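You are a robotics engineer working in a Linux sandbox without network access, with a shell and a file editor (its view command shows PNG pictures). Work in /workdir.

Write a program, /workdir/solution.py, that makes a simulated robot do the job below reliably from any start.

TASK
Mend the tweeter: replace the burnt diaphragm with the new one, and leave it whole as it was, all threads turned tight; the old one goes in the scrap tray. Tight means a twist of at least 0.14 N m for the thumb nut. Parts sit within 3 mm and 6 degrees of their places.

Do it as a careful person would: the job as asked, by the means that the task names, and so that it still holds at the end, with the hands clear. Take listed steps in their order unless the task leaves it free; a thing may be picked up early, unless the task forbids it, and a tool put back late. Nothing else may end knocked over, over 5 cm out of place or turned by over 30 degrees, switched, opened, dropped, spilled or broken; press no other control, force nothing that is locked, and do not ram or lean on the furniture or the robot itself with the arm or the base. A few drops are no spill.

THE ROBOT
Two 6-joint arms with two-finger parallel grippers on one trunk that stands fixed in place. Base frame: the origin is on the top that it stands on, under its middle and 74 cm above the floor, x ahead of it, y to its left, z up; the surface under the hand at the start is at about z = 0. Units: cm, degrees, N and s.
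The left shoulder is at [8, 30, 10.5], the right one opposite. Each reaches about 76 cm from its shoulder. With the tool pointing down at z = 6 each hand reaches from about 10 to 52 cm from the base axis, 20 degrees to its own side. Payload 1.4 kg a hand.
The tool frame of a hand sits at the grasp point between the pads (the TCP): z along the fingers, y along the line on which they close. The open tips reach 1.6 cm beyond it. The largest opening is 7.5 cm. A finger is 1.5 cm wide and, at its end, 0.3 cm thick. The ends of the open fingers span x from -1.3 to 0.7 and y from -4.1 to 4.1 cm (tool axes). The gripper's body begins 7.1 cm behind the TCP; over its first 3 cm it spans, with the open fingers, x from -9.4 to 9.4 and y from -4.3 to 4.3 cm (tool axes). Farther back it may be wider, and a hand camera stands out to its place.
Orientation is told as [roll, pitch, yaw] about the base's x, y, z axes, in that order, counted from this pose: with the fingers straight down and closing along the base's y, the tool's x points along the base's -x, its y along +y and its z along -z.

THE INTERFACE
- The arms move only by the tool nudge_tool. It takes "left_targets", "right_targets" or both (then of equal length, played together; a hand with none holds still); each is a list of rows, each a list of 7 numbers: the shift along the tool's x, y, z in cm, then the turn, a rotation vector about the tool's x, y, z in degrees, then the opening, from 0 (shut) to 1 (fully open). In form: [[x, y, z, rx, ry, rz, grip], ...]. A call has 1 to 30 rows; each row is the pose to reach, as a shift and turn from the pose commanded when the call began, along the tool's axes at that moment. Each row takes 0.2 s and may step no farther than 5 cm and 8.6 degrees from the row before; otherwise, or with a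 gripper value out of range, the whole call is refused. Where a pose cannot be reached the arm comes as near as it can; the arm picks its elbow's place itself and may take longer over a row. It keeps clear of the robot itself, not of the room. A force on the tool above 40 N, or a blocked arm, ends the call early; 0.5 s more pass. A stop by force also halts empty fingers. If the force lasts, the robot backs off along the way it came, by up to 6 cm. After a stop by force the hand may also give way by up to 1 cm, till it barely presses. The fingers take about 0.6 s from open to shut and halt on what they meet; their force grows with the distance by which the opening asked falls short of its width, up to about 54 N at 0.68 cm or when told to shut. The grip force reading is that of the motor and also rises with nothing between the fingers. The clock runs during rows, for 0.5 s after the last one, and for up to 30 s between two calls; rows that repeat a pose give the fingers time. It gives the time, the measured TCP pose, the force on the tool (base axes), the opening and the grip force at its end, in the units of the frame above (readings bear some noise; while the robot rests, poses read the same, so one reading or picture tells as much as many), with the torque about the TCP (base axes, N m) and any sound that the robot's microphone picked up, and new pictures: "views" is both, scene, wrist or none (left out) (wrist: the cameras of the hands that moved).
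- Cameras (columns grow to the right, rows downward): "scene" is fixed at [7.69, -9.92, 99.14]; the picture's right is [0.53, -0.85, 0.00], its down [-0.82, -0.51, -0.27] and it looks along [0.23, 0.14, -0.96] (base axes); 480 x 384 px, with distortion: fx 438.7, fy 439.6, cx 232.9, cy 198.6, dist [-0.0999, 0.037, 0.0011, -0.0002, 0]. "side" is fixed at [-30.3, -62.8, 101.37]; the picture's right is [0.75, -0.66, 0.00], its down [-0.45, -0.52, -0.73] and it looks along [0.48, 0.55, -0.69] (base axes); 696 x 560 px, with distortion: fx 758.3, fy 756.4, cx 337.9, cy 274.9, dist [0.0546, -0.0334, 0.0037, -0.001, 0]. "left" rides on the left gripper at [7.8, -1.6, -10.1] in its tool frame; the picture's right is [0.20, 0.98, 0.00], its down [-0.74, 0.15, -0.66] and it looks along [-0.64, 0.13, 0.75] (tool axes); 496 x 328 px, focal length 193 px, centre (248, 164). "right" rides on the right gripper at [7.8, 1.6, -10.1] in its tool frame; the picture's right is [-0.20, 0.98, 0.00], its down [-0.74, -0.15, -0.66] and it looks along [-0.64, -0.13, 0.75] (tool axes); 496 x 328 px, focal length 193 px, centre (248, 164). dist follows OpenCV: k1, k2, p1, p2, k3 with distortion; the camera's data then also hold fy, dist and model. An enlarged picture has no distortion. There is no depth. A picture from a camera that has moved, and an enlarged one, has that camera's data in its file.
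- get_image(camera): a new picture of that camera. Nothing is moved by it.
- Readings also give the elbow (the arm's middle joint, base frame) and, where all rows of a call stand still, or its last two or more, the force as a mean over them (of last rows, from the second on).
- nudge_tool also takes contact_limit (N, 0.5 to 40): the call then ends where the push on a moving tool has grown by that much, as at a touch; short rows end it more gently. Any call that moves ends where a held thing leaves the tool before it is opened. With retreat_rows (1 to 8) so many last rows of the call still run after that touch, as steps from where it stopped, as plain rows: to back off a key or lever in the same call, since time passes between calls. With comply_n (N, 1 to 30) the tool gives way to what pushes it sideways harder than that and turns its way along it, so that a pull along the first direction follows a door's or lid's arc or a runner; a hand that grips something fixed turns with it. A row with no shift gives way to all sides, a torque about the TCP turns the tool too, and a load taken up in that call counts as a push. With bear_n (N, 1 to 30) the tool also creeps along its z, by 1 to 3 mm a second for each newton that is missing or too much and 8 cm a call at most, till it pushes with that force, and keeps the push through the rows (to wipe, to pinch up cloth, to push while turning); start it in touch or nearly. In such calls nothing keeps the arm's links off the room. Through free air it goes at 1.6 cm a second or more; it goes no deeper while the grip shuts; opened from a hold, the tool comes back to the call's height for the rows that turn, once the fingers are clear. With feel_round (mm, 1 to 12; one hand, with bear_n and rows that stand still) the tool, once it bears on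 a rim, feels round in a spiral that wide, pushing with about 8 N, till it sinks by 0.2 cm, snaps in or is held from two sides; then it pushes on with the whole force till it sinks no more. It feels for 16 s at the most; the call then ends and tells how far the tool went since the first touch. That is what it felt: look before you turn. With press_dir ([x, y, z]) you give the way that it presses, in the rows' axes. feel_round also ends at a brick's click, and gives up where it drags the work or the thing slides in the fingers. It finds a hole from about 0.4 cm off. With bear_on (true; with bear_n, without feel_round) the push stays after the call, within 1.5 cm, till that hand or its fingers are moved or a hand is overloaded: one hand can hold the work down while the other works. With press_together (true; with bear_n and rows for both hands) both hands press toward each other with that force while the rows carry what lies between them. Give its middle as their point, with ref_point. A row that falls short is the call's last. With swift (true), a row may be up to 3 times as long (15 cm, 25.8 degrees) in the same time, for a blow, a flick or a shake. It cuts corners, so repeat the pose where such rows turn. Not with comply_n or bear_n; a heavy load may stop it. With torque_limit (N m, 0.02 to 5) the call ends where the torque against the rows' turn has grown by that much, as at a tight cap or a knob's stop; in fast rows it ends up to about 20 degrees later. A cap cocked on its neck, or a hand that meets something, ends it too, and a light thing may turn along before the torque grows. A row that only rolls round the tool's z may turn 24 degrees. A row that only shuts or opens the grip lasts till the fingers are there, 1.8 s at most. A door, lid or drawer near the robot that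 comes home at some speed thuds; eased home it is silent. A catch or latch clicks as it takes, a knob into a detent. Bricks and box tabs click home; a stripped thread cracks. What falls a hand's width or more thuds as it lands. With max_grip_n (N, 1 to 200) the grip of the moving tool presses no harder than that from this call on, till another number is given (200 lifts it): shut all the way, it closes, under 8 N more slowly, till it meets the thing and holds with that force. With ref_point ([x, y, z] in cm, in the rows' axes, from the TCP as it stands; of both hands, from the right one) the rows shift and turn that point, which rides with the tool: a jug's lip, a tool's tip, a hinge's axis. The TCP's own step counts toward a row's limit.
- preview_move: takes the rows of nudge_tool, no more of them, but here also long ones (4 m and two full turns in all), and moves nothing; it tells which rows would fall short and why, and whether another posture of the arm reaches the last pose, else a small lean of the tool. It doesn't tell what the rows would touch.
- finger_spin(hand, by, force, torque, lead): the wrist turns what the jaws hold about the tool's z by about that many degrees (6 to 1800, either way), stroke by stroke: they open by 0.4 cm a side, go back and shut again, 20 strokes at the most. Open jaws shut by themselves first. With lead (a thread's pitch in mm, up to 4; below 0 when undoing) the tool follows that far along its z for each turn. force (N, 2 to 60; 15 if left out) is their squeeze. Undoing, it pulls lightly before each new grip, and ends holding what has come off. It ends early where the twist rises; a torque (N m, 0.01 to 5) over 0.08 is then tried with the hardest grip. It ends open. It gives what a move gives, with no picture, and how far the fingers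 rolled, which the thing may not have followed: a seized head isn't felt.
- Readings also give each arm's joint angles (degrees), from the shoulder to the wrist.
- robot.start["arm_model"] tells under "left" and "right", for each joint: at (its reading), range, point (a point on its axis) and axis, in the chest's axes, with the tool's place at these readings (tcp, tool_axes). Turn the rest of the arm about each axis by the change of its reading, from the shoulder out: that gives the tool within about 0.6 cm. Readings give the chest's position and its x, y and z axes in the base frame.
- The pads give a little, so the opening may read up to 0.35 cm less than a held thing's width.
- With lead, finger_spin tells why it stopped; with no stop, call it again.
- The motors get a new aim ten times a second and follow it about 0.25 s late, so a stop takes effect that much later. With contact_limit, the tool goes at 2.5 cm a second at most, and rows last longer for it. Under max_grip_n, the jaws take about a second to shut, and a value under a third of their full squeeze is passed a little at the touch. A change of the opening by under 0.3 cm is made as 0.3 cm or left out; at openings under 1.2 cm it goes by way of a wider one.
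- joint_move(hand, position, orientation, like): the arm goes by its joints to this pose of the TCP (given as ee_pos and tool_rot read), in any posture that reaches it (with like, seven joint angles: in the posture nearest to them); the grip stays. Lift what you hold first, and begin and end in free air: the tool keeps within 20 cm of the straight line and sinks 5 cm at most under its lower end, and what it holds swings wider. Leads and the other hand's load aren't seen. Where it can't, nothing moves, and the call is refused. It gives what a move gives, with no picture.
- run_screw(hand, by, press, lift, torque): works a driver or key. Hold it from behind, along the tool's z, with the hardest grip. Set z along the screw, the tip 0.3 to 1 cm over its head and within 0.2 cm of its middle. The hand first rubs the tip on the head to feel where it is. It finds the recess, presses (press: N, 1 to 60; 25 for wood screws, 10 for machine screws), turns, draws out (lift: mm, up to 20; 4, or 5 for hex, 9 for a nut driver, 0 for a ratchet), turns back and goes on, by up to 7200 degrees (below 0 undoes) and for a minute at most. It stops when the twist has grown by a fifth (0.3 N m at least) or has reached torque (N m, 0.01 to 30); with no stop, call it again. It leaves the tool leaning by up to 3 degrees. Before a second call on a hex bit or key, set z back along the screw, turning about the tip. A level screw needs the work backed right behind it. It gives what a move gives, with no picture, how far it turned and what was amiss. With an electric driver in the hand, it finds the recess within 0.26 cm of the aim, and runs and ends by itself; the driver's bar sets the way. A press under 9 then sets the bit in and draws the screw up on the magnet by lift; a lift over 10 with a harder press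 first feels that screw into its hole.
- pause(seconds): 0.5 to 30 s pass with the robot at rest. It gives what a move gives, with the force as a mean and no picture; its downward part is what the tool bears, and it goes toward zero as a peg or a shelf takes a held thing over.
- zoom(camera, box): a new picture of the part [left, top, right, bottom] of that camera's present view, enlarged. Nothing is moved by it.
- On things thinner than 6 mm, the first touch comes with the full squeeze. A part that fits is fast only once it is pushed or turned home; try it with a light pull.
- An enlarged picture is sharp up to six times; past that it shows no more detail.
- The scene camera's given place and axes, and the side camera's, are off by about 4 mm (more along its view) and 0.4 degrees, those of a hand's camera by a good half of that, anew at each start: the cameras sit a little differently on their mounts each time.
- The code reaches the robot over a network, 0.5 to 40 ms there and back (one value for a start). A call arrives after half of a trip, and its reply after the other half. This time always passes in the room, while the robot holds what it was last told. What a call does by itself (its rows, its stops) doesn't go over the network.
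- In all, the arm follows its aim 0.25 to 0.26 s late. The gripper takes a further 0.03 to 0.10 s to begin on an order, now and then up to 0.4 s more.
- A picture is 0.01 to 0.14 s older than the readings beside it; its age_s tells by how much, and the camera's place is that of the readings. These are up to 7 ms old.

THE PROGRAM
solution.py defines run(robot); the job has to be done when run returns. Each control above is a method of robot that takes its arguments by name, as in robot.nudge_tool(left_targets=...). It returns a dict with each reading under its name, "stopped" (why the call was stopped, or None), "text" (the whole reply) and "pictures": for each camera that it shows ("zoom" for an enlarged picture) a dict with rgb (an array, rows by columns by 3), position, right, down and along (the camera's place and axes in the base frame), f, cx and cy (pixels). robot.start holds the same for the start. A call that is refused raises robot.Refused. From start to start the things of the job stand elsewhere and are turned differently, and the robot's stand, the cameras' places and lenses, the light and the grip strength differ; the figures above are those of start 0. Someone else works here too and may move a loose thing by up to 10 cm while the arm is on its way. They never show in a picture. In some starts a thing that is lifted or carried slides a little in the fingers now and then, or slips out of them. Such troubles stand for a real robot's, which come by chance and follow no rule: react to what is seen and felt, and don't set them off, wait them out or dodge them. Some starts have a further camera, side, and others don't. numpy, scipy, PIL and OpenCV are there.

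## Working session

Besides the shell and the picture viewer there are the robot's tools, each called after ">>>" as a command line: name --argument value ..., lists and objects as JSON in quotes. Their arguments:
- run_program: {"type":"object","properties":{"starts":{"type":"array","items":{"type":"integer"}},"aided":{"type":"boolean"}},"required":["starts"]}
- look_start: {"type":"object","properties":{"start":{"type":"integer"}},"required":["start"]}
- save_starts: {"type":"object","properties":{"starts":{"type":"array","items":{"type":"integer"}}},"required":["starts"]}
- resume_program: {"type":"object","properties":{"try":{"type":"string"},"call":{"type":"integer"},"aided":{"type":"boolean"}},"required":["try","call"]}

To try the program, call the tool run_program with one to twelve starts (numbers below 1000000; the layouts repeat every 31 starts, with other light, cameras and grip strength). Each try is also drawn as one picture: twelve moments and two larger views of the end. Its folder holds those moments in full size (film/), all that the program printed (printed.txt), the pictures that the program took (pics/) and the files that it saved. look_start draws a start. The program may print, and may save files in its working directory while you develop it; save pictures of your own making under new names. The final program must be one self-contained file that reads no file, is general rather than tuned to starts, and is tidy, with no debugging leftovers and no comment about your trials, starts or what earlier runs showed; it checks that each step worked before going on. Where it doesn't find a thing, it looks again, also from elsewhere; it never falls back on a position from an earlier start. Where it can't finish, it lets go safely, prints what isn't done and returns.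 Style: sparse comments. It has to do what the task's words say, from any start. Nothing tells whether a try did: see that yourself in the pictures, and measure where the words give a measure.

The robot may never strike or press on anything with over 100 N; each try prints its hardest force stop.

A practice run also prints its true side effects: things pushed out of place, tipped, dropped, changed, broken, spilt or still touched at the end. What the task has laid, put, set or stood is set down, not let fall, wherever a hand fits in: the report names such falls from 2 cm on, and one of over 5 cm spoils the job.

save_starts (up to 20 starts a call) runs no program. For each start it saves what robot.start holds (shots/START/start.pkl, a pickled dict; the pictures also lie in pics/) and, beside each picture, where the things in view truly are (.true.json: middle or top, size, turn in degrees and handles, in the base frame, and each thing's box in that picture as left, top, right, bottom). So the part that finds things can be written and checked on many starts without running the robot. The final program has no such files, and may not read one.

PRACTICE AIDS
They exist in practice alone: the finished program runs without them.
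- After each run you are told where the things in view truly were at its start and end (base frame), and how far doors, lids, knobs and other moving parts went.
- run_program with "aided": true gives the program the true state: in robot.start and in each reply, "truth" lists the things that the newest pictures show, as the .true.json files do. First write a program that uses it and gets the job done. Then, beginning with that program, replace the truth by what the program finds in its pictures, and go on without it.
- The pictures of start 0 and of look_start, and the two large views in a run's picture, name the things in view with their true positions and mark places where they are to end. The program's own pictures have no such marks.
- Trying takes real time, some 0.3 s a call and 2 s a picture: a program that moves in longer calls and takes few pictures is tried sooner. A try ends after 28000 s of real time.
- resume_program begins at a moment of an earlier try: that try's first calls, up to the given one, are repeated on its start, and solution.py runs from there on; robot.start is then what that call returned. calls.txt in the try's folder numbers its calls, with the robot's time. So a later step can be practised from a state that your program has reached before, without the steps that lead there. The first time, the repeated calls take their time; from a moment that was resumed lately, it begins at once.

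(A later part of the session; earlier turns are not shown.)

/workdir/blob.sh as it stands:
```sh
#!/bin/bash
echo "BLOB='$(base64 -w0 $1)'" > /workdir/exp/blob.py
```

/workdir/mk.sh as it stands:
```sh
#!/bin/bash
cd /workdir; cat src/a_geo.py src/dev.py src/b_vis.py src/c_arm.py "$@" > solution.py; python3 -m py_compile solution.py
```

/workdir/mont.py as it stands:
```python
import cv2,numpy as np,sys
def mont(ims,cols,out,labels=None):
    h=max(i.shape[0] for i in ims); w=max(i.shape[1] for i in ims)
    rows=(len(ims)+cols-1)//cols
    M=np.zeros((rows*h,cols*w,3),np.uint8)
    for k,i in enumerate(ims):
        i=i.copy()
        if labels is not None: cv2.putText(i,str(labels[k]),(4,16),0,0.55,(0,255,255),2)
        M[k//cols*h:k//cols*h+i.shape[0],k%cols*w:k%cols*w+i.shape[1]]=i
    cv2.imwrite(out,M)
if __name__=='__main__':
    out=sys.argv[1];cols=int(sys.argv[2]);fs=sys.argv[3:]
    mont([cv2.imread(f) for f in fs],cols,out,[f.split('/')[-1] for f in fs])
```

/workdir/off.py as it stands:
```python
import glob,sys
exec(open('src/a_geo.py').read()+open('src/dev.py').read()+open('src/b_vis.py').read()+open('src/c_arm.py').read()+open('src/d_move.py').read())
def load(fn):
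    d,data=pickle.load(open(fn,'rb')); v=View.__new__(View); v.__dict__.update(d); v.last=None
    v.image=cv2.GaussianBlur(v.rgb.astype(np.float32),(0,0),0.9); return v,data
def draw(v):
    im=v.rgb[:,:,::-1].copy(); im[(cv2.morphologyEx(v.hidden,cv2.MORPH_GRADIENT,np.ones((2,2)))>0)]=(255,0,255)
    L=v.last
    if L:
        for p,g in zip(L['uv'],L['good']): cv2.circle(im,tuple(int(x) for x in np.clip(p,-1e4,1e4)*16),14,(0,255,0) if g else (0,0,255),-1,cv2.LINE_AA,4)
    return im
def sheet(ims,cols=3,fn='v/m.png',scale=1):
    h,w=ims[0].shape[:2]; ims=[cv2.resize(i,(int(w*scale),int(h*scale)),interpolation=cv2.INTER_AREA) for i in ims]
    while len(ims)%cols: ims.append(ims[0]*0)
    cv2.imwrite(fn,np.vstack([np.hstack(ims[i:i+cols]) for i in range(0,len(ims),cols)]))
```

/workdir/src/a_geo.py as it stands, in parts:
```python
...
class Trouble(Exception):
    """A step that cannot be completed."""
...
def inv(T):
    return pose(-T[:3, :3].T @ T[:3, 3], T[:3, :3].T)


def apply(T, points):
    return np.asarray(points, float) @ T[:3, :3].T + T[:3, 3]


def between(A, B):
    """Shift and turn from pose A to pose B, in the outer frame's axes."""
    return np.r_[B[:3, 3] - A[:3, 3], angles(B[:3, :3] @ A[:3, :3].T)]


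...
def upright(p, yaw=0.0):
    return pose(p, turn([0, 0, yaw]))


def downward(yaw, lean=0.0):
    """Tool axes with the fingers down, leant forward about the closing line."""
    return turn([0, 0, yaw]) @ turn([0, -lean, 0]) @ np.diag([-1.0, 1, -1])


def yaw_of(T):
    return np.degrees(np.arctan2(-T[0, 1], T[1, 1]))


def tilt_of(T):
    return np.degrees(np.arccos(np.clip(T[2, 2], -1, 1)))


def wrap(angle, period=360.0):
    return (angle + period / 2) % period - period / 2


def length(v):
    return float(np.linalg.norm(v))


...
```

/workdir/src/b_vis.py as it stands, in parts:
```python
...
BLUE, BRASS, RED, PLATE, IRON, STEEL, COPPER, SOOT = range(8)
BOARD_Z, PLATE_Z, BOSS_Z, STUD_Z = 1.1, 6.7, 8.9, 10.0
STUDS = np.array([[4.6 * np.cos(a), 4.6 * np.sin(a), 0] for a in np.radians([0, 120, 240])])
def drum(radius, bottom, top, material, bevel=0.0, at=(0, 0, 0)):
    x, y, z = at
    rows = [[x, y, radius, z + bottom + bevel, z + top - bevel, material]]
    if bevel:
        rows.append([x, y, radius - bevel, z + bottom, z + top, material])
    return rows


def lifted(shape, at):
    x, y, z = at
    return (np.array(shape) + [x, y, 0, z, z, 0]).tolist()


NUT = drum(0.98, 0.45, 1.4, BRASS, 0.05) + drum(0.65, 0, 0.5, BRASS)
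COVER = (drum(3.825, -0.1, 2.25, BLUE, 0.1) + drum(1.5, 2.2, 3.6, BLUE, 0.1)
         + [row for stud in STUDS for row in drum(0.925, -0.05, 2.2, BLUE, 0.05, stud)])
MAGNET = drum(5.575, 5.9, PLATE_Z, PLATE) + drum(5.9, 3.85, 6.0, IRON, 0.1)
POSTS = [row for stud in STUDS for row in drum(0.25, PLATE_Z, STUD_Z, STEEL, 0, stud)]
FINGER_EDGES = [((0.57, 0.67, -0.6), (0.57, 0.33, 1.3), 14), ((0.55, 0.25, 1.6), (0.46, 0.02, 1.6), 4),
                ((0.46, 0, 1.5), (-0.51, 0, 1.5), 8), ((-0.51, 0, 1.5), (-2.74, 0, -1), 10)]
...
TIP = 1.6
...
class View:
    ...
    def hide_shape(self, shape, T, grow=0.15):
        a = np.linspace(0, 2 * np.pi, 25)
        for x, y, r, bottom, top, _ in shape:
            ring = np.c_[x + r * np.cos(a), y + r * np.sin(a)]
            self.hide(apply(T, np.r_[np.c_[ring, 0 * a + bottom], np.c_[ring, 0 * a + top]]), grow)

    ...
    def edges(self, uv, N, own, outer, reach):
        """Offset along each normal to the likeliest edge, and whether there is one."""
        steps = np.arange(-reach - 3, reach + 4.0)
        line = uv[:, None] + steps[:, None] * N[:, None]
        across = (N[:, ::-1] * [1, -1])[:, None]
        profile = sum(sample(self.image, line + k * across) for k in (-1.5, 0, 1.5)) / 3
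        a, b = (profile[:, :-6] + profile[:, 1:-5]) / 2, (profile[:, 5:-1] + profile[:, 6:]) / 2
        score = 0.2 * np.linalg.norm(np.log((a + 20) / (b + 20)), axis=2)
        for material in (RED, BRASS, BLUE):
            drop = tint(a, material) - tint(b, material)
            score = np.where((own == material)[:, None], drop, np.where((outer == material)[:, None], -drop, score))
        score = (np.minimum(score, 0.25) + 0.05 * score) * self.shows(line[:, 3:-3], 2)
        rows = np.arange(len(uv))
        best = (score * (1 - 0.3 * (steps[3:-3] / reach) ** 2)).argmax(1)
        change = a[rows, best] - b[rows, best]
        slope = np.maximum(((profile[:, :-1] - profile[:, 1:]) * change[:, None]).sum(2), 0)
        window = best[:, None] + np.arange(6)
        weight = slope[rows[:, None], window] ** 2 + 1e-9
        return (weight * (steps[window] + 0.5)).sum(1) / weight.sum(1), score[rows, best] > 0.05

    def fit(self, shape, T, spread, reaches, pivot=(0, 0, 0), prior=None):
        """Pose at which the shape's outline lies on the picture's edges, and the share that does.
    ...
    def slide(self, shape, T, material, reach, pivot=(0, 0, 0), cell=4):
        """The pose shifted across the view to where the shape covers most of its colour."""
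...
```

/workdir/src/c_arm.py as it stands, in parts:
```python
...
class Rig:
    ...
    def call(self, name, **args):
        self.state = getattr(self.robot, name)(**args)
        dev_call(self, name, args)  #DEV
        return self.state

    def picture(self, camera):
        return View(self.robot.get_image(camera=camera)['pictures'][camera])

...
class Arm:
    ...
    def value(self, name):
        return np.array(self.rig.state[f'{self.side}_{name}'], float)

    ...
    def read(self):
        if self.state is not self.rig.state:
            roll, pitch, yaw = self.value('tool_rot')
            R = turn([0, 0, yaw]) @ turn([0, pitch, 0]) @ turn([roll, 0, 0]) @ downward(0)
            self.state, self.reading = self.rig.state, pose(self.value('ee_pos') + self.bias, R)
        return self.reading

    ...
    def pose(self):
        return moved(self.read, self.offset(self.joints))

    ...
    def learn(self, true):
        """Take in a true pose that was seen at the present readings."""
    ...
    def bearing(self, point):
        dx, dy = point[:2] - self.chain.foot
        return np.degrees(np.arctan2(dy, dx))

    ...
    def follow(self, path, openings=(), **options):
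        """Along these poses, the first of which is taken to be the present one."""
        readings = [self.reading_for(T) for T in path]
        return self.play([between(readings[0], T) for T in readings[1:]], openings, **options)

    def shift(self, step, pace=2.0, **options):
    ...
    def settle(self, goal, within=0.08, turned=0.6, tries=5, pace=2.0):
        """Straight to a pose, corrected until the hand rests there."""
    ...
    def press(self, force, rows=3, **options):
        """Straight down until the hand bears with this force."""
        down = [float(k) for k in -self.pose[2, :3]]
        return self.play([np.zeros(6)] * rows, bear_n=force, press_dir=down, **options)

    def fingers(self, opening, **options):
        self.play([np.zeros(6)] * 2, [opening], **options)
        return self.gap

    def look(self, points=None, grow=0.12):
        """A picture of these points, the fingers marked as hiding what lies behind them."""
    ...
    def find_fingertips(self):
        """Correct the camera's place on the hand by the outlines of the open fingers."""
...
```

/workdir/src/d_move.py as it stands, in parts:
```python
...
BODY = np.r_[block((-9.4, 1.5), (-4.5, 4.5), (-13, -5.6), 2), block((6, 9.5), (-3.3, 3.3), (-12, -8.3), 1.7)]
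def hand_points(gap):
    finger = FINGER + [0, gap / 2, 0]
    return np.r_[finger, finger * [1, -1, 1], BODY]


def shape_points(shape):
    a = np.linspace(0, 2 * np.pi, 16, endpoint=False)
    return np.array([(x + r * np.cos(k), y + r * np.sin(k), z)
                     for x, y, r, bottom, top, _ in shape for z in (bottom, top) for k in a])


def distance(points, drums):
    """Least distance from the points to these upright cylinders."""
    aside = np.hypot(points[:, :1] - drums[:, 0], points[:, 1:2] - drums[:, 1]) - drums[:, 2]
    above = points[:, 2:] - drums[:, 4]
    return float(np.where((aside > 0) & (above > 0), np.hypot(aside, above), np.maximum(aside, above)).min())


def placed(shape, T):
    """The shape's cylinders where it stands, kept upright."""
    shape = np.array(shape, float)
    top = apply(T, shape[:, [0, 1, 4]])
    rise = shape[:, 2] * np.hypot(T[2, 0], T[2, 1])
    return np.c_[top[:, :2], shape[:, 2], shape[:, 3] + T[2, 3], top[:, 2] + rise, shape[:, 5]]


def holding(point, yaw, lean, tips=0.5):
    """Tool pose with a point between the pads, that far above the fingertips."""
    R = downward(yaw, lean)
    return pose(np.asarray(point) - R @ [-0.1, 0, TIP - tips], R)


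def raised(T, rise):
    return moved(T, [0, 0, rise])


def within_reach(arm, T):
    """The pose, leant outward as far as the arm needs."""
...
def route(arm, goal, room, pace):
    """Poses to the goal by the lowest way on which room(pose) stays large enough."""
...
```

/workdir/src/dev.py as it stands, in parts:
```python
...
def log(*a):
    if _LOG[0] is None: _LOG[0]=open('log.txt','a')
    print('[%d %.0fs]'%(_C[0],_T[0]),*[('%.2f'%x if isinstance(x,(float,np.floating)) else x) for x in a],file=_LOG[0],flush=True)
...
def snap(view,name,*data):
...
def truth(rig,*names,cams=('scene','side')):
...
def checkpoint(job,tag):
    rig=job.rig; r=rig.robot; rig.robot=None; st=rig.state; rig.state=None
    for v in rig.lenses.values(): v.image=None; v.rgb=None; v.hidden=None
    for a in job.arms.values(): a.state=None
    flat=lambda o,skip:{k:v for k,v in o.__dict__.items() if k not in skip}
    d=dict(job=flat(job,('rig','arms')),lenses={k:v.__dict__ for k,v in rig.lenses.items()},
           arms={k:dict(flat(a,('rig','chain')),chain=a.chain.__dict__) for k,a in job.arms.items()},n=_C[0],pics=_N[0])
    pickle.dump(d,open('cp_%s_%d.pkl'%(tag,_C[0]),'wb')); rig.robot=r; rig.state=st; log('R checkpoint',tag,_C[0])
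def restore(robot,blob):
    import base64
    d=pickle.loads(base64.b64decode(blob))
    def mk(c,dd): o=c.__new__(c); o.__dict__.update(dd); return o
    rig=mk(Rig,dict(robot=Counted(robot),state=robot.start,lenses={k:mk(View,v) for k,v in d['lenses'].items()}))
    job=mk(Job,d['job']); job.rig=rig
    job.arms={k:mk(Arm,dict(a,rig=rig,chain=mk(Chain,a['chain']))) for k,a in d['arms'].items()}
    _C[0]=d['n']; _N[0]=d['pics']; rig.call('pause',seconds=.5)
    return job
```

View /workdir/v/m.png

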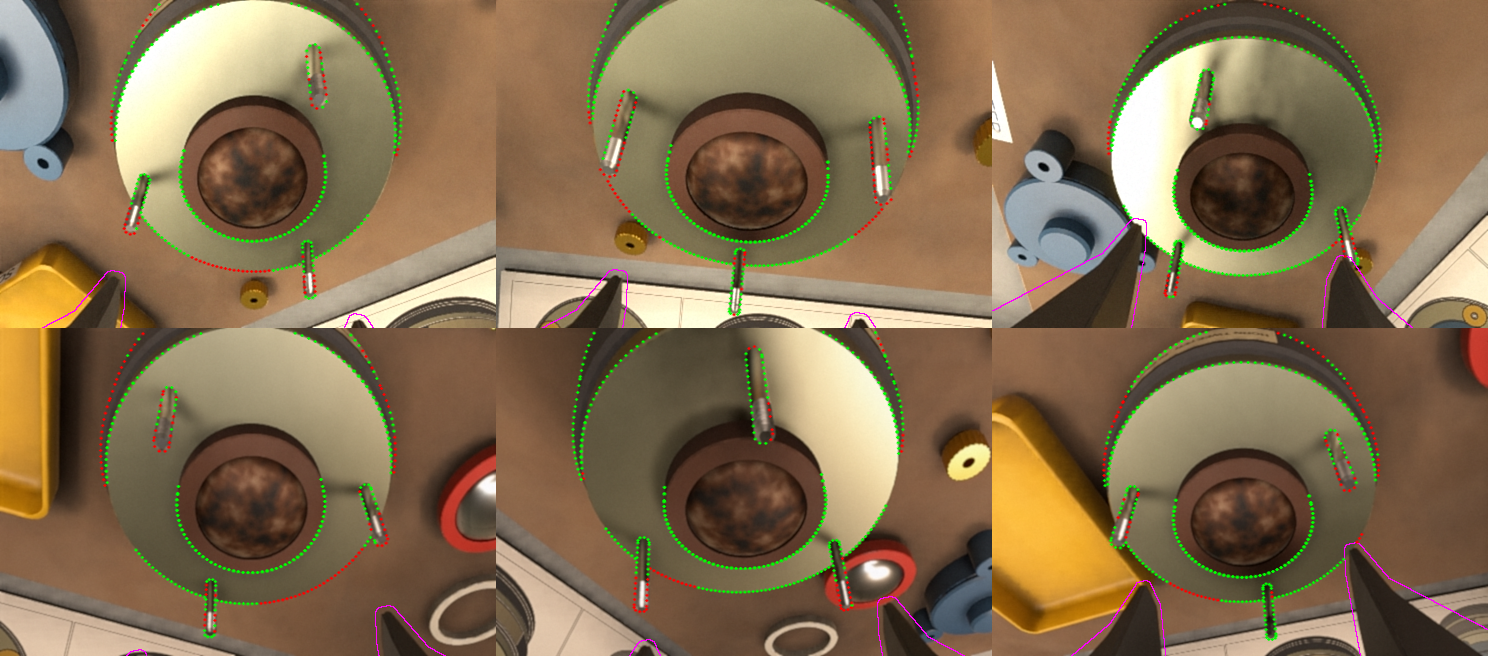

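```bash
cd /workdir
python3 - <<'E'
s=open('src/b_vis.py').read()
a=s.index('MAGNET ='); b=s.index('FINGER_EDGES =')
s=s[:a]+'''MAGNET = drum(5.565, PLATE_Z - 0.02, PLATE_Z, PLATE) + drum(5.62, 5.9, 6.6, IRON) + drum(5.88, 3.95, 6.0, IRON, 0.1)
POSTS = [row for stud in STUDS for row in drum(0.22, PLATE_Z, STUD_Z, STEEL, 0, stud)]
DIAPHRAGM = drum(2.87, 0, 0.89, RED) + drum(2.15, -0.6, 0.1, COPPER) + drum(1.0, 0.5, 1.3, RED)
'''+s[b:]
s=s.replace('''        score = 0.2 * np.linalg.norm(np.log((a + 20) / (b + 20)), axis=2)
''','''        ratio = np.log((a + 20) / (b + 20))
        score = 0.15 * np.linalg.norm(ratio, axis=2) + 0.6 * ratio.std(2)
''')
open('src/b_vis.py','w').write(s)
s=open('src/d_move.py').read()
a=s.index('def holding'); b=s.index('def raised')
s=s[:a]+s[b:]
open('src/d_move.py','w').write(s)
E
cat > src/f_parts.py <<'E'


# ---------------------------------------------------------------- parts

PITCH, THREAD = 0.08, 0.5


class Part:
    """A loose part. Its frame lies in the face on which it sits on the tweeter."""

    def __init__(self, name, shape, material, width, spread, force, tips, grip, foot=0.0):
        self.name, self.shape, self.material = name, shape, material
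        self.width, self.spread, self.force = width, spread, force
        self.tips, self.grip, self.foot = tips, grip, foot
        self.points = shape_points(shape)
        self.radius = np.hypot(*self.points[:, :2].T).max()
        self.pivot = (0, 0, self.points[:, 2].max() * 0.6)
        self.pose = self.home = self.held = None
        self.mounted = False

    def grasp(self, T, yaw, lean):
        """Tool pose that holds the part standing at T, the fingers' lowest corner at its mark."""
        cos, sin = np.cos(np.radians(lean)), np.sin(np.radians(lean))
        R = T[:3, :3] @ downward(yaw - yaw_of(pose(R=T[:3, :3] @ downward(0))), lean)
        inside = [-0.05, 0, TIP - (self.grip - self.tips - 0.6 * sin) / cos]
        return pose(apply(T, [0, 0, self.grip]) - R @ inside, R)


def thumb_nut(k):
    return Part(f'thumb nut {k + 1}', NUT, BRASS, 1.8, 3.2, 30, tips=0.36, grip=0.95)


def diaphragm(name):
    return Part(name, DIAPHRAGM, RED, 5.6, 6.9, 20, tips=0.15, grip=0.6, foot=0.6)


def back_cover():
    return Part('back cover', COVER, BLUE, 3.0, 4.8, 45, tips=2.5, grip=3.15)
E
cat > src/g_hands.py <<'E'


# ---------------------------------------------------------------- handling

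class Hands(Bench):
    """Taking parts up, carrying them and setting them down."""

    def travel(self, arm, goal, part=None, pace=3.0):
        load = None if part is None else apply(part.held, part.points)
        path = route(arm, goal, self.room(arm.gap, load), pace)
        if path is None:
            raise Trouble('no free way for the hand')
        log('travel', arm.side, len(path), goal[:3, 3], max(T[2, 3] for T in path))  #DEV
        for k in range(0, len(path) - 1, 20):
            stopped = arm.follow(path[k:k + 21])
            if part is not None and not self.holds(arm, part):
                raise Lost(part)
            if stopped:
                raise Trouble(f'the hand was stopped: {stopped}')

    def holds(self, arm, part):
        return abs(arm.gap - part.width) < 0.45

    def merit(self, arm, part, T, G, rise):
        """How well the hand is placed at G, on a part that stands at T; None if it cannot be."""
        slack = min(arm.slack(G), arm.slack(raised(G, rise)) + 1)
        if slack < 2.5:
            return None
        room = self.room(part.spread, skip=part, floor=T[2, 3] + part.tips)
        clear = min(room(raised(G, h)) for h in (0, 1.5, 3))
        if clear < 0.25:
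            return None
        roll = wrap(yaw_of(G) - arm.bearing(G[:3, 3]))
        return 4 * np.sqrt(min(clear, 2.0)) + 0.15 * min(slack, 8) - abs(roll) / 60

    def stance(self, arm, part, T, lean, rise, yaws=None):
        yaws = arm.bearing(T[:3, 3]) + np.arange(-90, 91, 7.5) if yaws is None else yaws
        merits = [(self.merit(arm, part, T, part.grasp(T, yaw, lean), rise), yaw) for yaw in yaws]
        return max([m for m in merits if m[0] is not None], default=None)

    def plan(self, part, goal, arms, leans=(10, 15, 20, 25, 30)):
        """Arm, lean and yaws with which the part is best taken from where it is to the goal."""
        plans = []
        rise = 4.2 if part is self.cover else 2.0
        for arm in arms:
            for lean in leans:
                ends = [(T, rise if T[2, 3] > 5 else 2.5) for T in (part.pose, goal)]
                first, second = [self.stance(arm, part, T, lean, h) for T, h in ends]
                if first and second:
                    merit = first[0] + second[0] - lean / 15 + (arm is self.main)
                    plans.append((merit, arm, lean, first[1], second[1]))
        if not plans:
            raise Trouble(f'no hand can take the {part.name} there')
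        return max(plans, key=lambda plan: plan[0])[1:]

    def in_hand(self, arm, part, loose=False):
        """Correct the part's place in the hand from a picture."""
        T = arm.pose @ part.held
        view = arm.look(apply(T, part.points * [1.15, 1.15, 1]))
        seen, share = view.fit(part.shape, inv(arm.mount) @ part.held, [0.15, 0.15, 0.15, 3, 3, 3],
                               (18, 12, 8, 5, 3, 3), part.pivot)
        held = arm.mount @ seen
        log('R inhand', part.name, share, between(part.held @ pose(part.pivot), held @ pose(part.pivot)), snap(view, 'held', part.name, arm.mount, part.held))  #DEV
        if share > 0.5:
            part.held = held
        return share > 0.5

    def take(self, arm, part, yaw, lean, rise):
        """Close on the part and lift it."""
        self.wake(arm)
        arm.fingers(part.spread)
        self.travel(arm, raised(part.grasp(part.pose, yaw, lean), 2.8))
        for height in (1.3, 0.0):
            self.sight(arm) if part.mounted else self.examine(arm, part)
            arm.settle(raised(part.grasp(part.pose, yaw, lean), height), 0.1 + height / 8, 0.7, pace=1)
        if not part.mounted:
            self.examine(arm, part)
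        arm.fingers(0, max_grip_n=part.force)
        log('R took', part.name, arm.gap, between(part.grasp(part.pose, yaw, lean), arm.pose))  #DEV
        part.held, part.pose, part.mounted = inv(arm.pose) @ part.pose, None, False
        self.in_hand(arm, part)
        arm.shift([0, 0, rise], pace=0.6)
        self.in_hand(arm, part)

    def lower(self, arm, part, T, above=0.6):
        """Bring the held part to rest at T; how far above it the part came to rest."""
        G = T @ inv(part.held)
        arm.settle(raised(G, above), 0.15, 1.0)
        arm.press(3, 8)
        log('R pressed', part.name, between(G, arm.pose))  #DEV
        arm.shift([0, 0, -0.4])
        log('R pushed', part.name, between(G, arm.pose), arm.value('force'))  #DEV
        arm.shift([0, 0, 0.3])
        return arm.pose[2, 3] - G[2, 3]

    def let_go(self, arm, part, T, spread=None):
        arm.fingers(spread or part.spread)
        part.pose, part.held = T, None
        arm.shift([0, 0, 2.5], pace=1.3)

    def enter(self, arm, part, T, depth):
        """Slide the held part straight down into its place T, which it enters that far above."""
        for attempt in range(5):
            for k in range(2):
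                arm.settle(raised(T @ inv(part.held), depth + 0.3), 0.06 if k else 0.2, 0.4 if k else 1.0, 6 if k else 2)
                self.sight(arm, part)
                self.in_hand(arm, part)
            G = T @ inv(part.held)
            arm.settle(raised(G, depth + 0.25), 0.05, 0.4, 6)
            log('R above', part.name, between(raised(T, depth), arm.pose @ part.held))  #DEV
            truth(self.rig, part.name[:8], cams=[arm.side])  #DEV
            arm.shift([0, 0, -0.8], pace=0.2)
            miss = between(raised(T, depth), arm.pose @ part.held)
            log('R enter', part.name, miss, arm.value('force'))  #DEV
            truth(self.rig, part.name[:8], cams=[arm.side])  #DEV
            if miss[2] < -0.3:
                return True
            arm.press(6, 3, feel_round=3)
            miss = between(raised(T, depth), arm.pose @ part.held)
            log('R felt', part.name, miss, arm.value('force'), self.rig.state['stopped'])  #DEV
            if miss[2] < -0.3:
                return True
        return False
E
cat > exp/bench0.py <<'E'
class Lost(Trouble): pass
def cube(c,r,h=None): 
    h=r if h is None else h
    return np.array(c)+[[r*np.cos(a),r*np.sin(a),z] for a in np.arange(8)*.785 for z in (-h,h)]
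class Bench:
    def shape(self):
        covered=self.cover.mounted
        shape=MAGNET+[r for r,n in zip(POSTS,self.nuts) if not n.mounted]
        for p in self.parts:
            if p.mounted and not (covered and p.shape is DIAPHRAGM): shape=shape+lifted(p.shape,(inv(self.W)@p.pose)[:3,3])
        return shape
    def obstacles(self,skip=None):
        return np.vstack([placed(MAGNET+POSTS,self.W)]+[placed(p.shape,p.pose) for p in self.parts if p.pose is not None and p is not skip]+self.fixtures)
    def room(self,gap,load=None,skip=None,floor=None):
        drums=self.obstacles(skip); cloud=hand_points(gap); low=drums[:0]
        if load is not None: cloud=np.r_[cloud,load]
        if floor is not None: drums,low=drums[drums[:,4]>floor-.05],drums[drums[:,4]<=floor-.05]
        def room(T):
            P=apply(T,cloud); B=P if floor is None else P[-len(BODY):]
            d=min(distance(P,drums),B[:,2].min()-BOARD_Z,(self.W[0,3]+16+0.3*P[:,2]-P[:,0]).min())
            return min(d,distance(B,low)) if len(low) else d
        return room
    def wake(self,arm):
        if arm is not self.active:
            o=self.active; self.travel(o,pose([26,o.chain.foot[1]*1.2,20],downward(np.sign(o.chain.foot[1])*15,15)))
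            self.active=arm
        if not arm.sightings:
            arm.find_fingertips()
            self.travel(arm,within_reach(arm,pose(self.W[:3,3]+[0,0,16],downward(arm.bearing(self.W[:3,3]),15))))
            self.sight(arm,first=True); self.sight(arm)
    def sight(self,arm,held=None,first=False):
        W=self.W; shape=self.shape()
        v=arm.look(apply(W,cube([0,0,8],8 if first else 6.3,2)))
        if held: v.hide_shape(held.shape,inv(arm.mount)@held.held)
        T=inv(v.pose)@W
        if first: T=v.slide(shape,T,BLUE if self.cover.mounted else RED,3,(0,0,8))
        T,q=v.fit(shape,T,[2,2,2,6,6,6] if first else [.1,.1,.1,.3,.3,.3] if held else [.3,.3,.3,1,1,1],(30,24,20,16,12,9,7,4,3) if first else (10,7,4,3),(0,0,8))
        true=W@inv(T)@inv(arm.mount); log('R sight',q,between(arm.pose,true),snap(v,'tw',T,shape))
        if q>.5: arm.learn(true)
    def examine(self,arm,part):
        v=arm.look(cube(apply(part.pose,part.pivot),part.radius+1,1))
        T=v.slide(part.shape,inv(v.pose)@part.pose,part.material,1.0,part.pivot)
        T,q=v.fit(part.shape,T,[1,1,.3,1,1,5],(16,10,6,4,3),part.pivot)
        T=v.pose@T; log('R exam',part.name,q,between(part.pose,T),snap(v,'ex',part.name,part.pose))
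        if q>.5: part.pose=T if tilt_of(T)>4 else upright(T[:3,3],yaw_of(T@pose(R=downward(0))))
def convert(job,robot):
    t=job.things; W=job.W
    job.nuts=[thumb_nut(k) for k in range(3)]; job.cover=back_cover(); job.old=diaphragm('burnt diaphragm'); job.new=diaphragm('new diaphragm')
    job.parts=job.nuts+[job.cover,job.old,job.new]
    T=truth(job.rig,'cover','tray'); 
    for k,n in enumerate(job.nuts): n.pose=t['nut%d'%k][1]; n.home=W@pose(STUDS[k]+[0,0,BOSS_Z])
    job.cover.pose=upright(t['cover'][1][:3,3],[x for x in T if 'cover' in x[0]][0][2]+90)
    job.cover.home=job.old.home=job.new.home=job.old.pose=W@pose([0,0,PLATE_Z]); job.old.mounted=True
    job.new.pose=raised(t['new'][1],.6)
    job.tray=upright(raised(t['tray'][1],.4)[:3,3],[x for x in T if 'tray' in x[0]][0][2])
    rim=[(x,y) for x in np.linspace(-5.9,5.9,13) for y in (-4.9,4.9)]+[(x,y) for y in np.linspace(-4.9,4.9,11) for x in (-5.9,5.9)]
    job.fixtures=[placed(*t['ring']),placed([[x,y,.45,0,2.2,0] for x,y in rim],job.tray)]
    job.main=job.active=[a for a in job.arms.values() if a.sightings][0]
E
cat > exp/e5.py <<'E'
class Job(Hands): pass
def run(robot):
    job=restore(robot,BLOB); convert(job,robot); rig=job.rig; arms=list(job.arms.values())
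    old,new,cover=job.old,job.new,job.cover
    goal=raised(job.tray,.6)
    arm,lean,y0,y1=job.plan(old,goal,arms); log('R plan',arm.side,lean,y0,y1)
    job.take(arm,old,y0,lean,1.5)
    snap(arm.look(cube(job.W[:3,3]+[0,0,8],6.3,2)),'oldup')
    T=old.grasp(goal,y1,lean)@old.held; T=upright(goal[:3,3],yaw_of(T@pose(R=downward(0))))
    job.travel(arm,raised(T@inv(old.held),3),old); snap(arm.look(),'tray')
    job.lower(arm,old,T); job.let_go(arm,old,T); snap(arm.look(cube(T[:3,3],6,1)),'intray',T)
    job.travel(arm,pose(job.W[:3,3]+[0,0,14],downward(arm.bearing(job.W[:3,3]),lean))); job.sight(arm)
    arm,lean,y0,y1=job.plan(new,new.home,arms); log('R plan',arm.side,lean,y0,y1)
    job.take(arm,new,y0,lean,1.5)
    T=new.grasp(new.home,y1,lean)@new.held; T=upright(new.home[:3,3],yaw_of(T@pose(R=downward(0))))
    job.travel(arm,raised(T@inv(new.held),3),new)
    ok=job.enter(arm,new,T,.6); arm.press(3,5); log('R seated',ok,between(T,arm.pose@new.held))
    job.let_go(arm,new,T); new.mounted=True; job.sight(arm); truth(rig,'new')
    arm=job.main; lean=15; y1=job.stance(arm,cover,cover.home,lean,4.2)[1]; y0=y1+yaw_of(cover.pose@pose(R=downward(0)))
    job.take(arm,cover,y0,lean,1.0)
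    job.travel(arm,raised(cover.home@inv(cover.held),4.3),cover)
    ok=job.enter(arm,cover,cover.home,3.3)
    for h in (2,1,.3): arm.settle(raised(cover.home@inv(cover.held),h),.3,2,1,pace=.5); log('R down',between(cover.home,arm.pose@cover.held),arm.value('force'))
    arm.press(4,6); log('R seated',ok,between(cover.home,arm.pose@cover.held))
    job.let_go(arm,cover,cover.home); cover.mounted=True; job.sight(arm); truth(rig,'cover','new')
    rig.call('pause',seconds=.5); checkpoint(job,'covered')
E
python3 - <<'E'
s=open('src/dev.py').read()
s=s.replace("    pickle.dump(d,open('cp_","    open_=open('cp_").replace("_C[0]),'wb')); rig.robot=r","_C[0]),'wb'); Pick(open_).dump(d); open_.close(); rig.robot=r")
s=s.replace("d=dict(job=flat(job,('rig','arms')),","d=dict(job=flat(job,('rig','arms','main','active')),roles={k:getattr(job,k).side for k in ('main','active') if getattr(job,k,None)},")
s=s.replace("    d=pickle.loads(base64.b64decode(blob))","    import io; d=Unpick(io.BytesIO(base64.b64decode(blob))).load()")
s=s.replace("    _C[0]=d['n'];","    for k,v in d.get('roles',{}).items(): setattr(job,k,job.arms[v])\n    _C[0]=d['n'];")
s+='''class Pick(pickle.Pickler):
    def persistent_id(s,o):
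        if isinstance(o,type) and o.__name__ in globals() and o.__module__==Pick.__module__: return o.__name__
        for n in ('DIAPHRAGM','NUT','COVER'):
            if o is globals().get(n): return n
class Unpick(pickle.Unpickler):
    def persistent_load(s,n): return globals()[n]
'''
open('src/dev.py','w').write(s)
E
./blob.sh runs/014_start0/cp_open_178.pkl; ./mk.sh src/d_move.py src/f_parts.py exp/bench0.py src/g_hands.py exp/blob.py exp/e5.py; tail -3 runs/014_start0/calls.txt
```

```text
176 346.7 s get_image
177 346.8 s get_image
178 347.8 s pause
```

>>> resume_program --try "014_start0" --call 178 --aided true

```text
start 0: the program ran to its end; ended at 451 s after 116 calls; force stops 0; side effects: none; picture: runs/015_start0/film.png
truly, at the start (base frame, cm): new diaphragm middle [25.0, 18.8, 2.1], turned -33.0 degrees; back cover middle [32.0, 2.5, 8.5], turned -90.0 degrees; thumb nut middle [28.9, -1.5, 9.6], turned -90.0 degrees; thumb nut middle [35.8, 2.5, 9.6], turned -90.0 degrees; thumb nut middle [28.9, 6.5, 9.6], turned -90.0 degrees; scrap tray top [35.2, -19.0, 1.5], turned -93.0 degrees; scrap tray middle [35.2, -19.0, 2.4], turned -93.0 degrees; tweeter magnet middle [31.2, 2.5, 5.6], turned -90.0 degrees; tweeter leaflet middle [57.8, 5.0, 13.3], turned -90.0 degrees; brown job board middle [30.7, 2.5, 1.0], turned -90.0 degrees
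truly, at the end (base frame, cm): new diaphragm middle [31.2, 2.6, 7.1], turned -3.0 degrees; back cover middle [32.0, 2.5, 8.5], turned -90.0 degrees; thumb nut middle [32.3, 13.5, 1.8], turned -61.0 degrees; thumb nut middle [41.2, -4.4, 1.8], turned -138.0 degrees; thumb nut middle [21.3, 7.8, 1.8], turned 164.0 degrees; burnt diaphragm middle [35.9, -18.7, 2.5], turned -69.0 degrees; scrap tray top [35.2, -19.0, 1.5], turned -93.0 degrees; tweeter magnet middle [31.2, 2.5, 5.6], turned -90.0 degrees; brown job board middle [30.7, 2.5, 1.0], turned -90.0 degrees; scrap tray middle [35.2, -19.0, 2.4], turned -93.0 degrees; tweeter leaflet middle [57.8, 5.0, 13.3], turned -90.0 degrees
```

```bash
cd /workdir; grep -E '\] (R |TRUTH)' runs/015_start0/log.txt | sed -E 's/^\[([0-9]+) [0-9]+s\] R?/\1/; s/diaphragm/d/g; s/ +/ /g' | cut -c1-110
```

```text
181TRUTH [('back cover', [23.0, -6.0, 2.9], -108.0, 0), ('scrap tray', [35.2, -19.0, 2.4], -93.0, 0)]
181 plan right 10 -0.28 20.65
186 sight 0.87 [ 0.67 -1.34 -0.97 -6.63 -0.61 4.08] s027_tw
187 sight 0.90 [ 0.02 0.02 -0.01 0.09 -0.01 0.1 ] s028_tw
190 sight 0.94 [ 0.1 0.06 0.08 -0.02 0.25 0.01] s029_tw
192 sight 0.91 [ 0.03 0.03 0.01 -0.04 0.05 -0.07] s030_tw
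194 took burnt d 5.54 [ 0.04 0.06 -0.06 -0.24 -0.36 -0.17]
195 inhand burnt d 1.00 [ 0.17 0.06 -0.05 -0.01 0.43 0. ] s031_held
197 inhand burnt d 0.68 [ 0.05 0.01 0.04 0.06 -1.9 -0. ] s032_held
203 pressed burnt d [ 0.03 -0.05 -0.14 0.25 0.21 -0.24]
204 pushed burnt d [ 0.03 -0.06 -0.31 0.25 0.21 -0.24] [1.6 1.5 8.6]
210 sight 0.85 [-0.1 -0.01 -0.06 -0.53 -0.11 0.25] s036_tw
210 plan left 10 -30.53 -2.51
214 exam new d 1.00 [-0.12 0.07 0. 0.67 0.47 -0.01] s037_ex
216 exam new d 0.99 [-0.04 -0.04 -0.02 0.53 0.37 0. ] s038_ex
218 exam new d 0.97 [ 0. -0.09 -0.05 0.63 0.17 -0.01] s039_ex
219 took new d 5.59 [-0.04 0.1 -0.06 0.2 -0.09 -0.18]
220 inhand new d 1.00 [ 0.01 0.06 -0.1 -0.47 0.66 0.09] s040_held
222 inhand new d 0.99 [-0. 0. 0.01 0.06 0.01 -0.01] s041_held
225 sight 0.88 [-0.08 -0.1 -0.04 -0.17 0.05 -0.03] s042_tw
226 inhand new d 1.00 [-0.09 0. 0.05 0.21 -1.04 -0.04] s043_held
233 sight 0.88 [ 0.03 0.03 0.02 -0. 0.02 0. ] s044_tw
234 inhand new d 1.00 [-0. 0. 0.01 0. -0.06 -0. ] s045_held
240 above new d [-0.01 0.02 0.24 -0.06 -0.11 0.17]
241TRUTH [('new d', [31.3, 2.6, 7.9], -3.0, 0)]
242 enter new d [ 0. 0.05 -0.54 -0.07 -0.1 0.07] [ 0.4 -1.1 0.5]
243TRUTH [('new d', [31.3, 2.6, 7.1], -3.0, 0)]
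244 seated True [-0.04 0.03 0.03 -0.27 -0.2 0.04]
247 sight 0.87 [ 0.02 -0. -0.05 0.05 -0.13 0.2 ] s046_tw
249TRUTH [('new d', [31.2, 2.6, 7.1], -3.0, 0)]
252 exam back cover 0.96 [ 0.04 0.13 0.21 -0.55 1.05 -0.05] s047_ex
255 exam back cover 0.96 [-0.04 -0.07 0.06 -0.56 1.09 0.01] s048_ex
259 exam back cover 0.97 [-0.01 0.04 -0.01 -0.52 1.05 -0.03] s049_ex
260 took back cover 2.90 [ 0.05 -0.03 -0.09 0.1 0.09 0.1 ]
261 inhand back cover 0.97 [ 0.04 0.05 -0.06 1.27 0.06 -0.23] s050_held
263 inhand back cover 0.99 [-0. -0.01 -0.01 -0.12 0.12 -0.08] s051_held
266 sight 0.95 [-0.08 0.03 -0.02 0.12 -0.14 -0.08] s052_tw
267 inhand back cover 0.98 [-0. 0.01 0.01 0.19 -0.12 -0. ] s053_held
274 sight 0.95 [ 0.01 0.04 0.01 0.13 -0.09 -0.06] s054_tw
275 inhand back cover 0.98 [-0. -0. -0. -0.04 0.01 0.01] s055_held
281 above back cover [ 0.01 -0.04 0.31 0. -0.08 0.05]
282TRUTH [('back cover', [32.0, 2.4, 12.1], -90.0, 1)]
283 enter back cover [-0.1 0.05 -0.45 0.18 0.16 0.05] [ 1.1 -2.2 -1. ]
284TRUTH [('back cover', [31.9, 2.5, 11.3], -90.0, 1)]
285 down [0.03 0.03 2.06 0.04 0.03 0.16] [-0.2 -1.3 -0.8]
286 down [ 0. -0.01 0.88 -0.4 -0.24 -0.14] [ 3.1 -4. -0.3]
287 down [ 0.01 -0.03 0.38 -0.08 0.03 -0.11] [ 0.1 -0.2 -1.5]
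288 seated True [ 0. -0.07 0.03 -0.25 0.16 -0.15]
291 sight 0.95 [-0.02 0.06 0.02 -0.4 -0.11 0.07] s056_tw
293TRUTH [('new d', [31.2, 2.6, 7.1], -3.0, 0), ('back cover', [32.0, 2.5, 8.5], -90.0, 0)]
294 checkpoint covered 294
```

```bash
cd /workdir
python3 mont.py v/m.png 3 runs/015_start0/s0{32_held,35_intray,36_tw,40_held,42_tw,52_tw}.jpg
```

```text
(no output)
```

View /workdir/v/m.png

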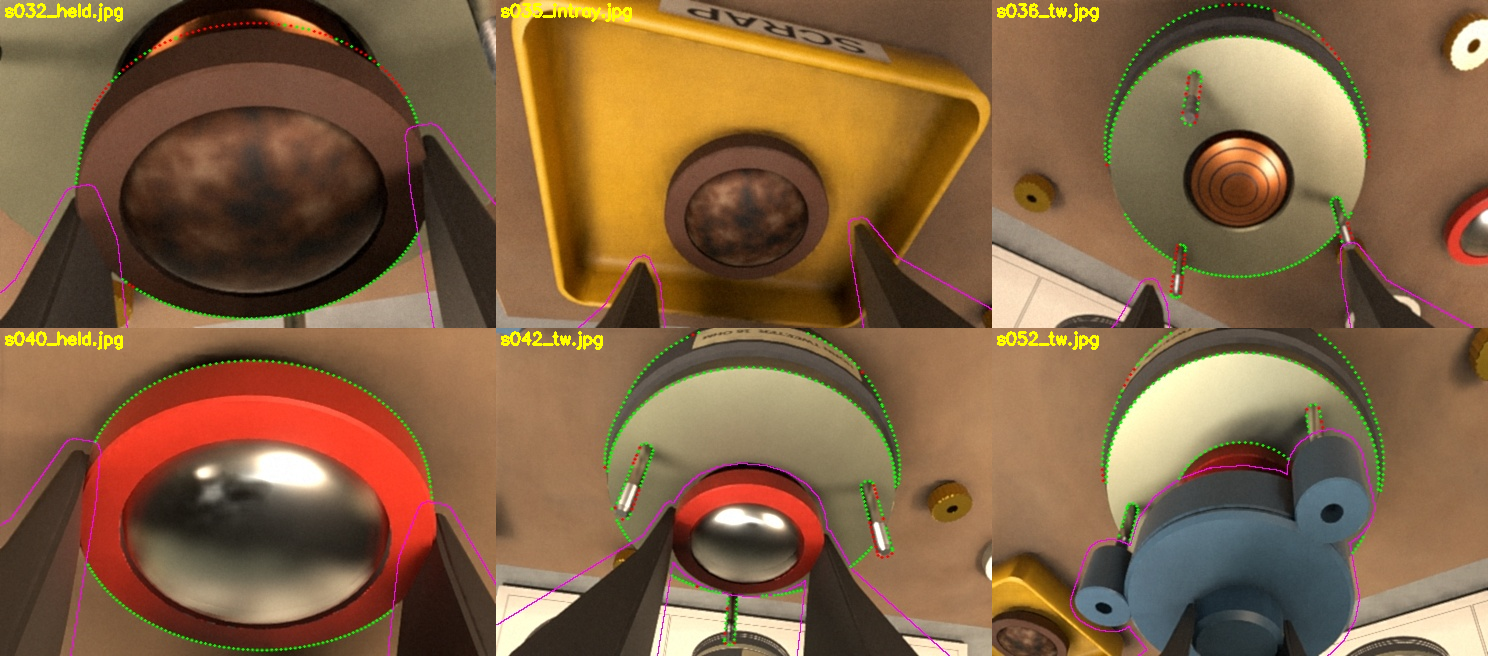

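```bash
cd /workdir && tail -2 runs/015_start0/calls.txt; cat > exp/e6.py <<'E'
class Job(Hands):
    def arc(self,nut,h,y0,y1,lean,rise=0,step=20):
        return [nut.grasp(raised(nut.home,h+rise*u),y0+(y1-y0)*u,lean) for u in np.linspace(0,1,int(abs(y1-y0)/step)+2)]
def tn(rig,arm,nut):
    t=truth(rig,'nut',cams=[arm.side]); t=[x for x in t if length(np.array(x[1][:2])-nut.home[:2,3])<1.5]; return t and t[0][1:]
def run(robot):
    job=restore(robot,BLOB); rig=job.rig; arm=job.main
    nut=job.nuts[1]; T=raised(nut.home,.5)
    arm,lean,y0,y1=job.plan(nut,T,[arm],(10,)); log('R plan',arm.side,lean,y0,y1)
    job.take(arm,nut,y0,lean,1.5)
    T=nut.grasp(T,y1,lean)@nut.held; T=upright(nut.home[:3,3]+[0,0,.5],yaw_of(T@pose(R=downward(0))))
    job.travel(arm,raised(T@inv(nut.held),1.5),nut)
    ok=job.enter(arm,nut,T,.6); arm.press(4,5); log('R seated',ok,between(T,arm.pose@nut.held),tn(rig,arm,nut))
    arm.fingers(3.2); log('R open',tn(rig,arm,nut)); nut.pose=T; nut.mounted=True
    b=arm.bearing(T[:3,3]); hi,lo=b+105,b-105; h=.5
    arm.follow(job.arc(nut,h,y1,hi,lean),swift=True)
    for i in range(10):
        P=job.arc(nut,h,hi,lo,lean,-.047); arm.settle(P[0],.17,1.5,pace=1)
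        arm.follow([P[0]]+[P[0]]+[raised(T,-.1) for T in P[1:]],[0],swift=True); z=arm.pose[2,3]
        log('R stroke',i,between(P[-1],arm.pose),arm.value('ft_torque')[2],tn(rig,arm,nut))
        if i<2: arm.shift([0,0,.6]); log('R pull',arm.pose[2,3]-z); arm.shift([0,0,-.6])
        h-=.047; Q=job.arc(nut,h,lo,hi,lean); arm.follow([Q[0]]+Q,[3.2],swift=True)
    rig.call('pause',seconds=.5); checkpoint(job,'near')
    for i in range(2):
        arm.settle(nut.grasp(nut.home,hi,lean),.1,1,pace=1); arm.fingers(0)
        for y in np.arange(hi,lo,-15):
            arm.follow(job.arc(nut,0,y,y-15,lean,0,6)); log('R t',yaw_of(arm.pose),arm.value('ft_torque')[2],arm.gap,tn(rig,arm,nut),rig.state.get('sound',''))
        Q=job.arc(nut,0,lo,hi,lean); arm.follow([Q[0]]+Q,[3.2],swift=True)
E
./blob.sh runs/015_start0/cp_covered_294.pkl; ./mk.sh src/d_move.py src/f_parts.py exp/bench0.py src/g_hands.py exp/blob.py exp/e6.py
```

```text
293 450.1 s get_image
294 451.2 s pause
```

>>> resume_program --try "015_start0" --call 294 --aided true

```text
start 0: the program ran to its end; ended at 602 s after 131 calls; force stops 0; side effects: none; picture: runs/016_start0/film.png
truly, at the start (base frame, cm): new diaphragm middle [25.0, 18.8, 2.1], turned -33.0 degrees; back cover middle [32.0, 2.5, 8.5], turned -90.0 degrees; thumb nut middle [28.9, -1.5, 9.6], turned -90.0 degrees; thumb nut middle [35.8, 2.5, 9.6], turned -90.0 degrees; thumb nut middle [28.9, 6.5, 9.6], turned -90.0 degrees; scrap tray top [35.2, -19.0, 1.5], turned -93.0 degrees; scrap tray middle [35.2, -19.0, 2.4], turned -93.0 degrees; tweeter magnet middle [31.2, 2.5, 5.6], turned -90.0 degrees; tweeter leaflet middle [57.8, 5.0, 13.3], turned -90.0 degrees; brown job board middle [30.7, 2.5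, 1.0], turned -90.0 degrees
truly, at the end (base frame, cm): new diaphragm middle [31.2, 2.6, 7.1], turned -5.0 degrees; back cover middle [32.0, 2.5, 8.5], turned -91.0 degrees; thumb nut middle [32.3, 13.5, 1.8], turned -61.0 degrees; thumb nut middle [41.2, -4.4, 1.8], turned -138.0 degrees; thumb nut middle [28.9, 6.5, 9.6], turned -176.0 degrees; burnt diaphragm middle [35.9, -18.7, 2.5], turned -69.0 degrees; scrap tray top [35.2, -19.0, 1.5], turned -93.0 degrees; tweeter magnet middle [31.2, 2.5, 5.6], turned -91.0 degrees; brown job board middle [30.7, 2.5, 1.0], turned -90.0 degrees; scrap tray middle [35.2, -19.0, 2.4], turned -93.0 degrees; tweeter leaflet middle [57.8, 5.0, 13.3], turned -90.0 degrees
```

```bash
cd /workdir; grep -E '\] (R )' runs/016_start0/log.txt | sed -E 's/^\[([0-9]+) [0-9]+s\] R?/\1/; s/thumb nut/n/g; s/ +/ /g' | cut -c1-110; grep -iE 'sound|crack|click' runs/016_start0/log.txt | cut -c1-300 | head
```

```text
295 plan left 10 -108.70 -45.77
298 exam n 2 0.97 [ 0.06 0.07 0.19 -0.38 0.01 0.02] s057_ex
300 exam n 2 0.92 [ 0.06 0.01 -0.05 -1.21 0.23 0.02] s058_ex
302 exam n 2 0.89 [-0.01 0.03 -0.03 -1.06 0.76 0.02] s059_ex
303 took n 2 1.81 [ 0.12 -0.01 -0.03 0.06 0.06 0.01]
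304 inhand n 2 1.00 [ 0.01 0.11 -0.02 0.15 -2.81 -0.02] s060_held
306 inhand n 2 0.98 [-0.01 -0. 0.02 -0.7 -0.11 0.09] s061_held
309 sight 0.92 [ 0.04 -0.07 -0.03 0.02 0.16 0.05] s062_tw
310 inhand n 2 1.00 [ 0.03 -0.02 -0.05 0.6 -0.49 -0.07] s063_held
312 sight 0.93 [ 0.09 0.04 -0.02 -0.02 0.16 0.12] s064_tw
313 inhand n 2 1.00 [ 0. -0. -0. 0.2 0.09 -0.02] s065_held
316 above n 2 [ 0.01 -0.03 0.22 -0.02 0.04 0.19]
318 enter n 2 [ 0.01 0.09 -0.59 0.33 0.25 0.2 ] [ 1.4 -1.3 2.4]
321 seated True [-0.01 0.07 -0.04 0.26 0.18 0.2 ] ([28.9, 6.5, 10.1], -134.0, 0)
323 open ([28.9, 6.5, 10.1], -134.0, 0)
327 stroke 0 [-0.02 0.02 0.07 0.51 0.46 0.3 ] 0.02 ([28.9, 6.5, 10.0], 18.0, 0)
328 pull 0.08
332 stroke 1 [0.02 0.03 0.02 0.39 0.27 0.64] 0.07 ([28.9, 6.5, 10.0], 168.0, 0)
333 pull 0.11
337 stroke 2 [ 0.01 0.03 -0.16 0.19 0.62 0.44] 0.09 ([28.9, 6.5, 9.9], -43.0, 0)
341 stroke 3 [-0.06 0. -0.05 0.17 0.25 0.68] 0.07 ([28.9, 6.5, 9.9], 108.0, 0)
344 stroke 4 [ 0.05 0.02 -0.1 0.21 -0.19 0.52] 0.07 ([28.9, 6.5, 9.8], -102.0, 0)
347 stroke 5 [-0.03 -0.04 -0.12 0.78 -0.2 0.62] 0.01 ([28.9, 6.5, 9.8], 48.0, 0)
350 stroke 6 [-0.05 -0.03 -0.18 1.3 -0.12 0.43] -0.01 ([28.9, 6.5, 9.8], -158.0, 0)
354 stroke 7 [-0.1 -0.09 0.07 0.16 -0.1 0.22] 0.00 ([28.9, 6.5, 9.7], -10.0, 0)
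357 stroke 8 [-0.02 -0.01 0.01 0.71 0.12 0.2 ] 0.02 ([28.9, 6.5, 9.7], 141.0, 0)
360 stroke 9 [ 0.02 0.02 -0.08 0.84 -0.28 0.12] 0.05 ([28.9, 6.5, 9.6], -62.0, 0)
362 checkpoint near 362
366 t 44.36 0.11 1.87 ([28.9, 6.5, 9.6], -77.0, 0) 
368 t 29.24 0.01 1.87 ([28.9, 6.5, 9.6], -93.0, 0) 
370 t 14.46 0.06 1.87 ([28.9, 6.5, 9.6], -108.0, 0) 
372 t -0.40 0.08 1.87 ([28.9, 6.5, 9.6], -123.0, 0) 
374 t -15.08 0.18 1.87 ([28.9, 6.5, 9.6], -137.0, 0) 
376 t -29.22 0.26 1.87 ([28.9, 6.5, 9.6], -151.0, 0) 
378 t -44.71 0.10 1.89 ([28.9, 6.5, 9.6], -154.0, 0) 
380 t -60.28 -0.01 1.78 ([28.9, 6.5, 9.6], -154.0, 0) 
382 t -73.82 0.28 1.76 ([28.9, 6.5, 9.6], -162.0, 0) 
384 t -88.57 0.39 1.83 ([28.9, 6.5, 9.6], -171.0, 0) 
386 t -104.62 0.18 1.89 ([28.9, 6.5, 9.6], -172.0, 0) 
388 t -120.47 0.09 1.83 ([28.9, 6.5, 9.6], -172.0, 0) 
390 t -134.12 0.42 1.83 ([28.9, 6.5, 9.6], -172.0, 0) 
392 t -149.41 0.19 1.89 ([28.9, 6.5, 9.6], -172.0, 0) 
398 t 46.34 0.34 1.83 ([28.9, 6.5, 9.6], -172.0, 0) 
400 t 30.84 0.21 1.89 ([28.9, 6.5, 9.6], -173.0, 0) 
402 t 14.89 0.01 1.83 ([28.9, 6.5, 9.6], -173.0, 0) 
404 t 1.60 0.36 1.81 ([28.9, 6.5, 9.6], -173.0, 0) 
406 t -13.95 0.21 1.89 ([28.9, 6.5, 9.6], -174.0, 0) 
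408 t -30.22 0.06 1.85 ([28.9, 6.5, 9.6], -174.0, 0) 
410 t -43.33 0.31 1.81 ([28.9, 6.5, 9.6], -174.0, 0) 
412 t -59.18 0.29 1.89 ([28.9, 6.5, 9.6], -174.0, 0) 
414 t -75.22 0.04 1.85 ([28.9, 6.5, 9.6], -175.0, 0) 
416 t -88.45 0.38 1.78 ([28.9, 6.5, 9.6], -175.0, 0) 
418 t -104.08 0.25 1.89 ([28.9, 6.5, 9.6], -175.0, 0) 
420 t -120.05 0.09 1.85 ([28.9, 6.5, 9.6], -175.0, 0) 
422 t -133.72 0.35 1.78 ([28.9, 6.5, 9.6], -175.0, 0) 
424 t -149.11 0.27 1.89 ([28.9, 6.5, 9.6], -176.0, 0) 
```

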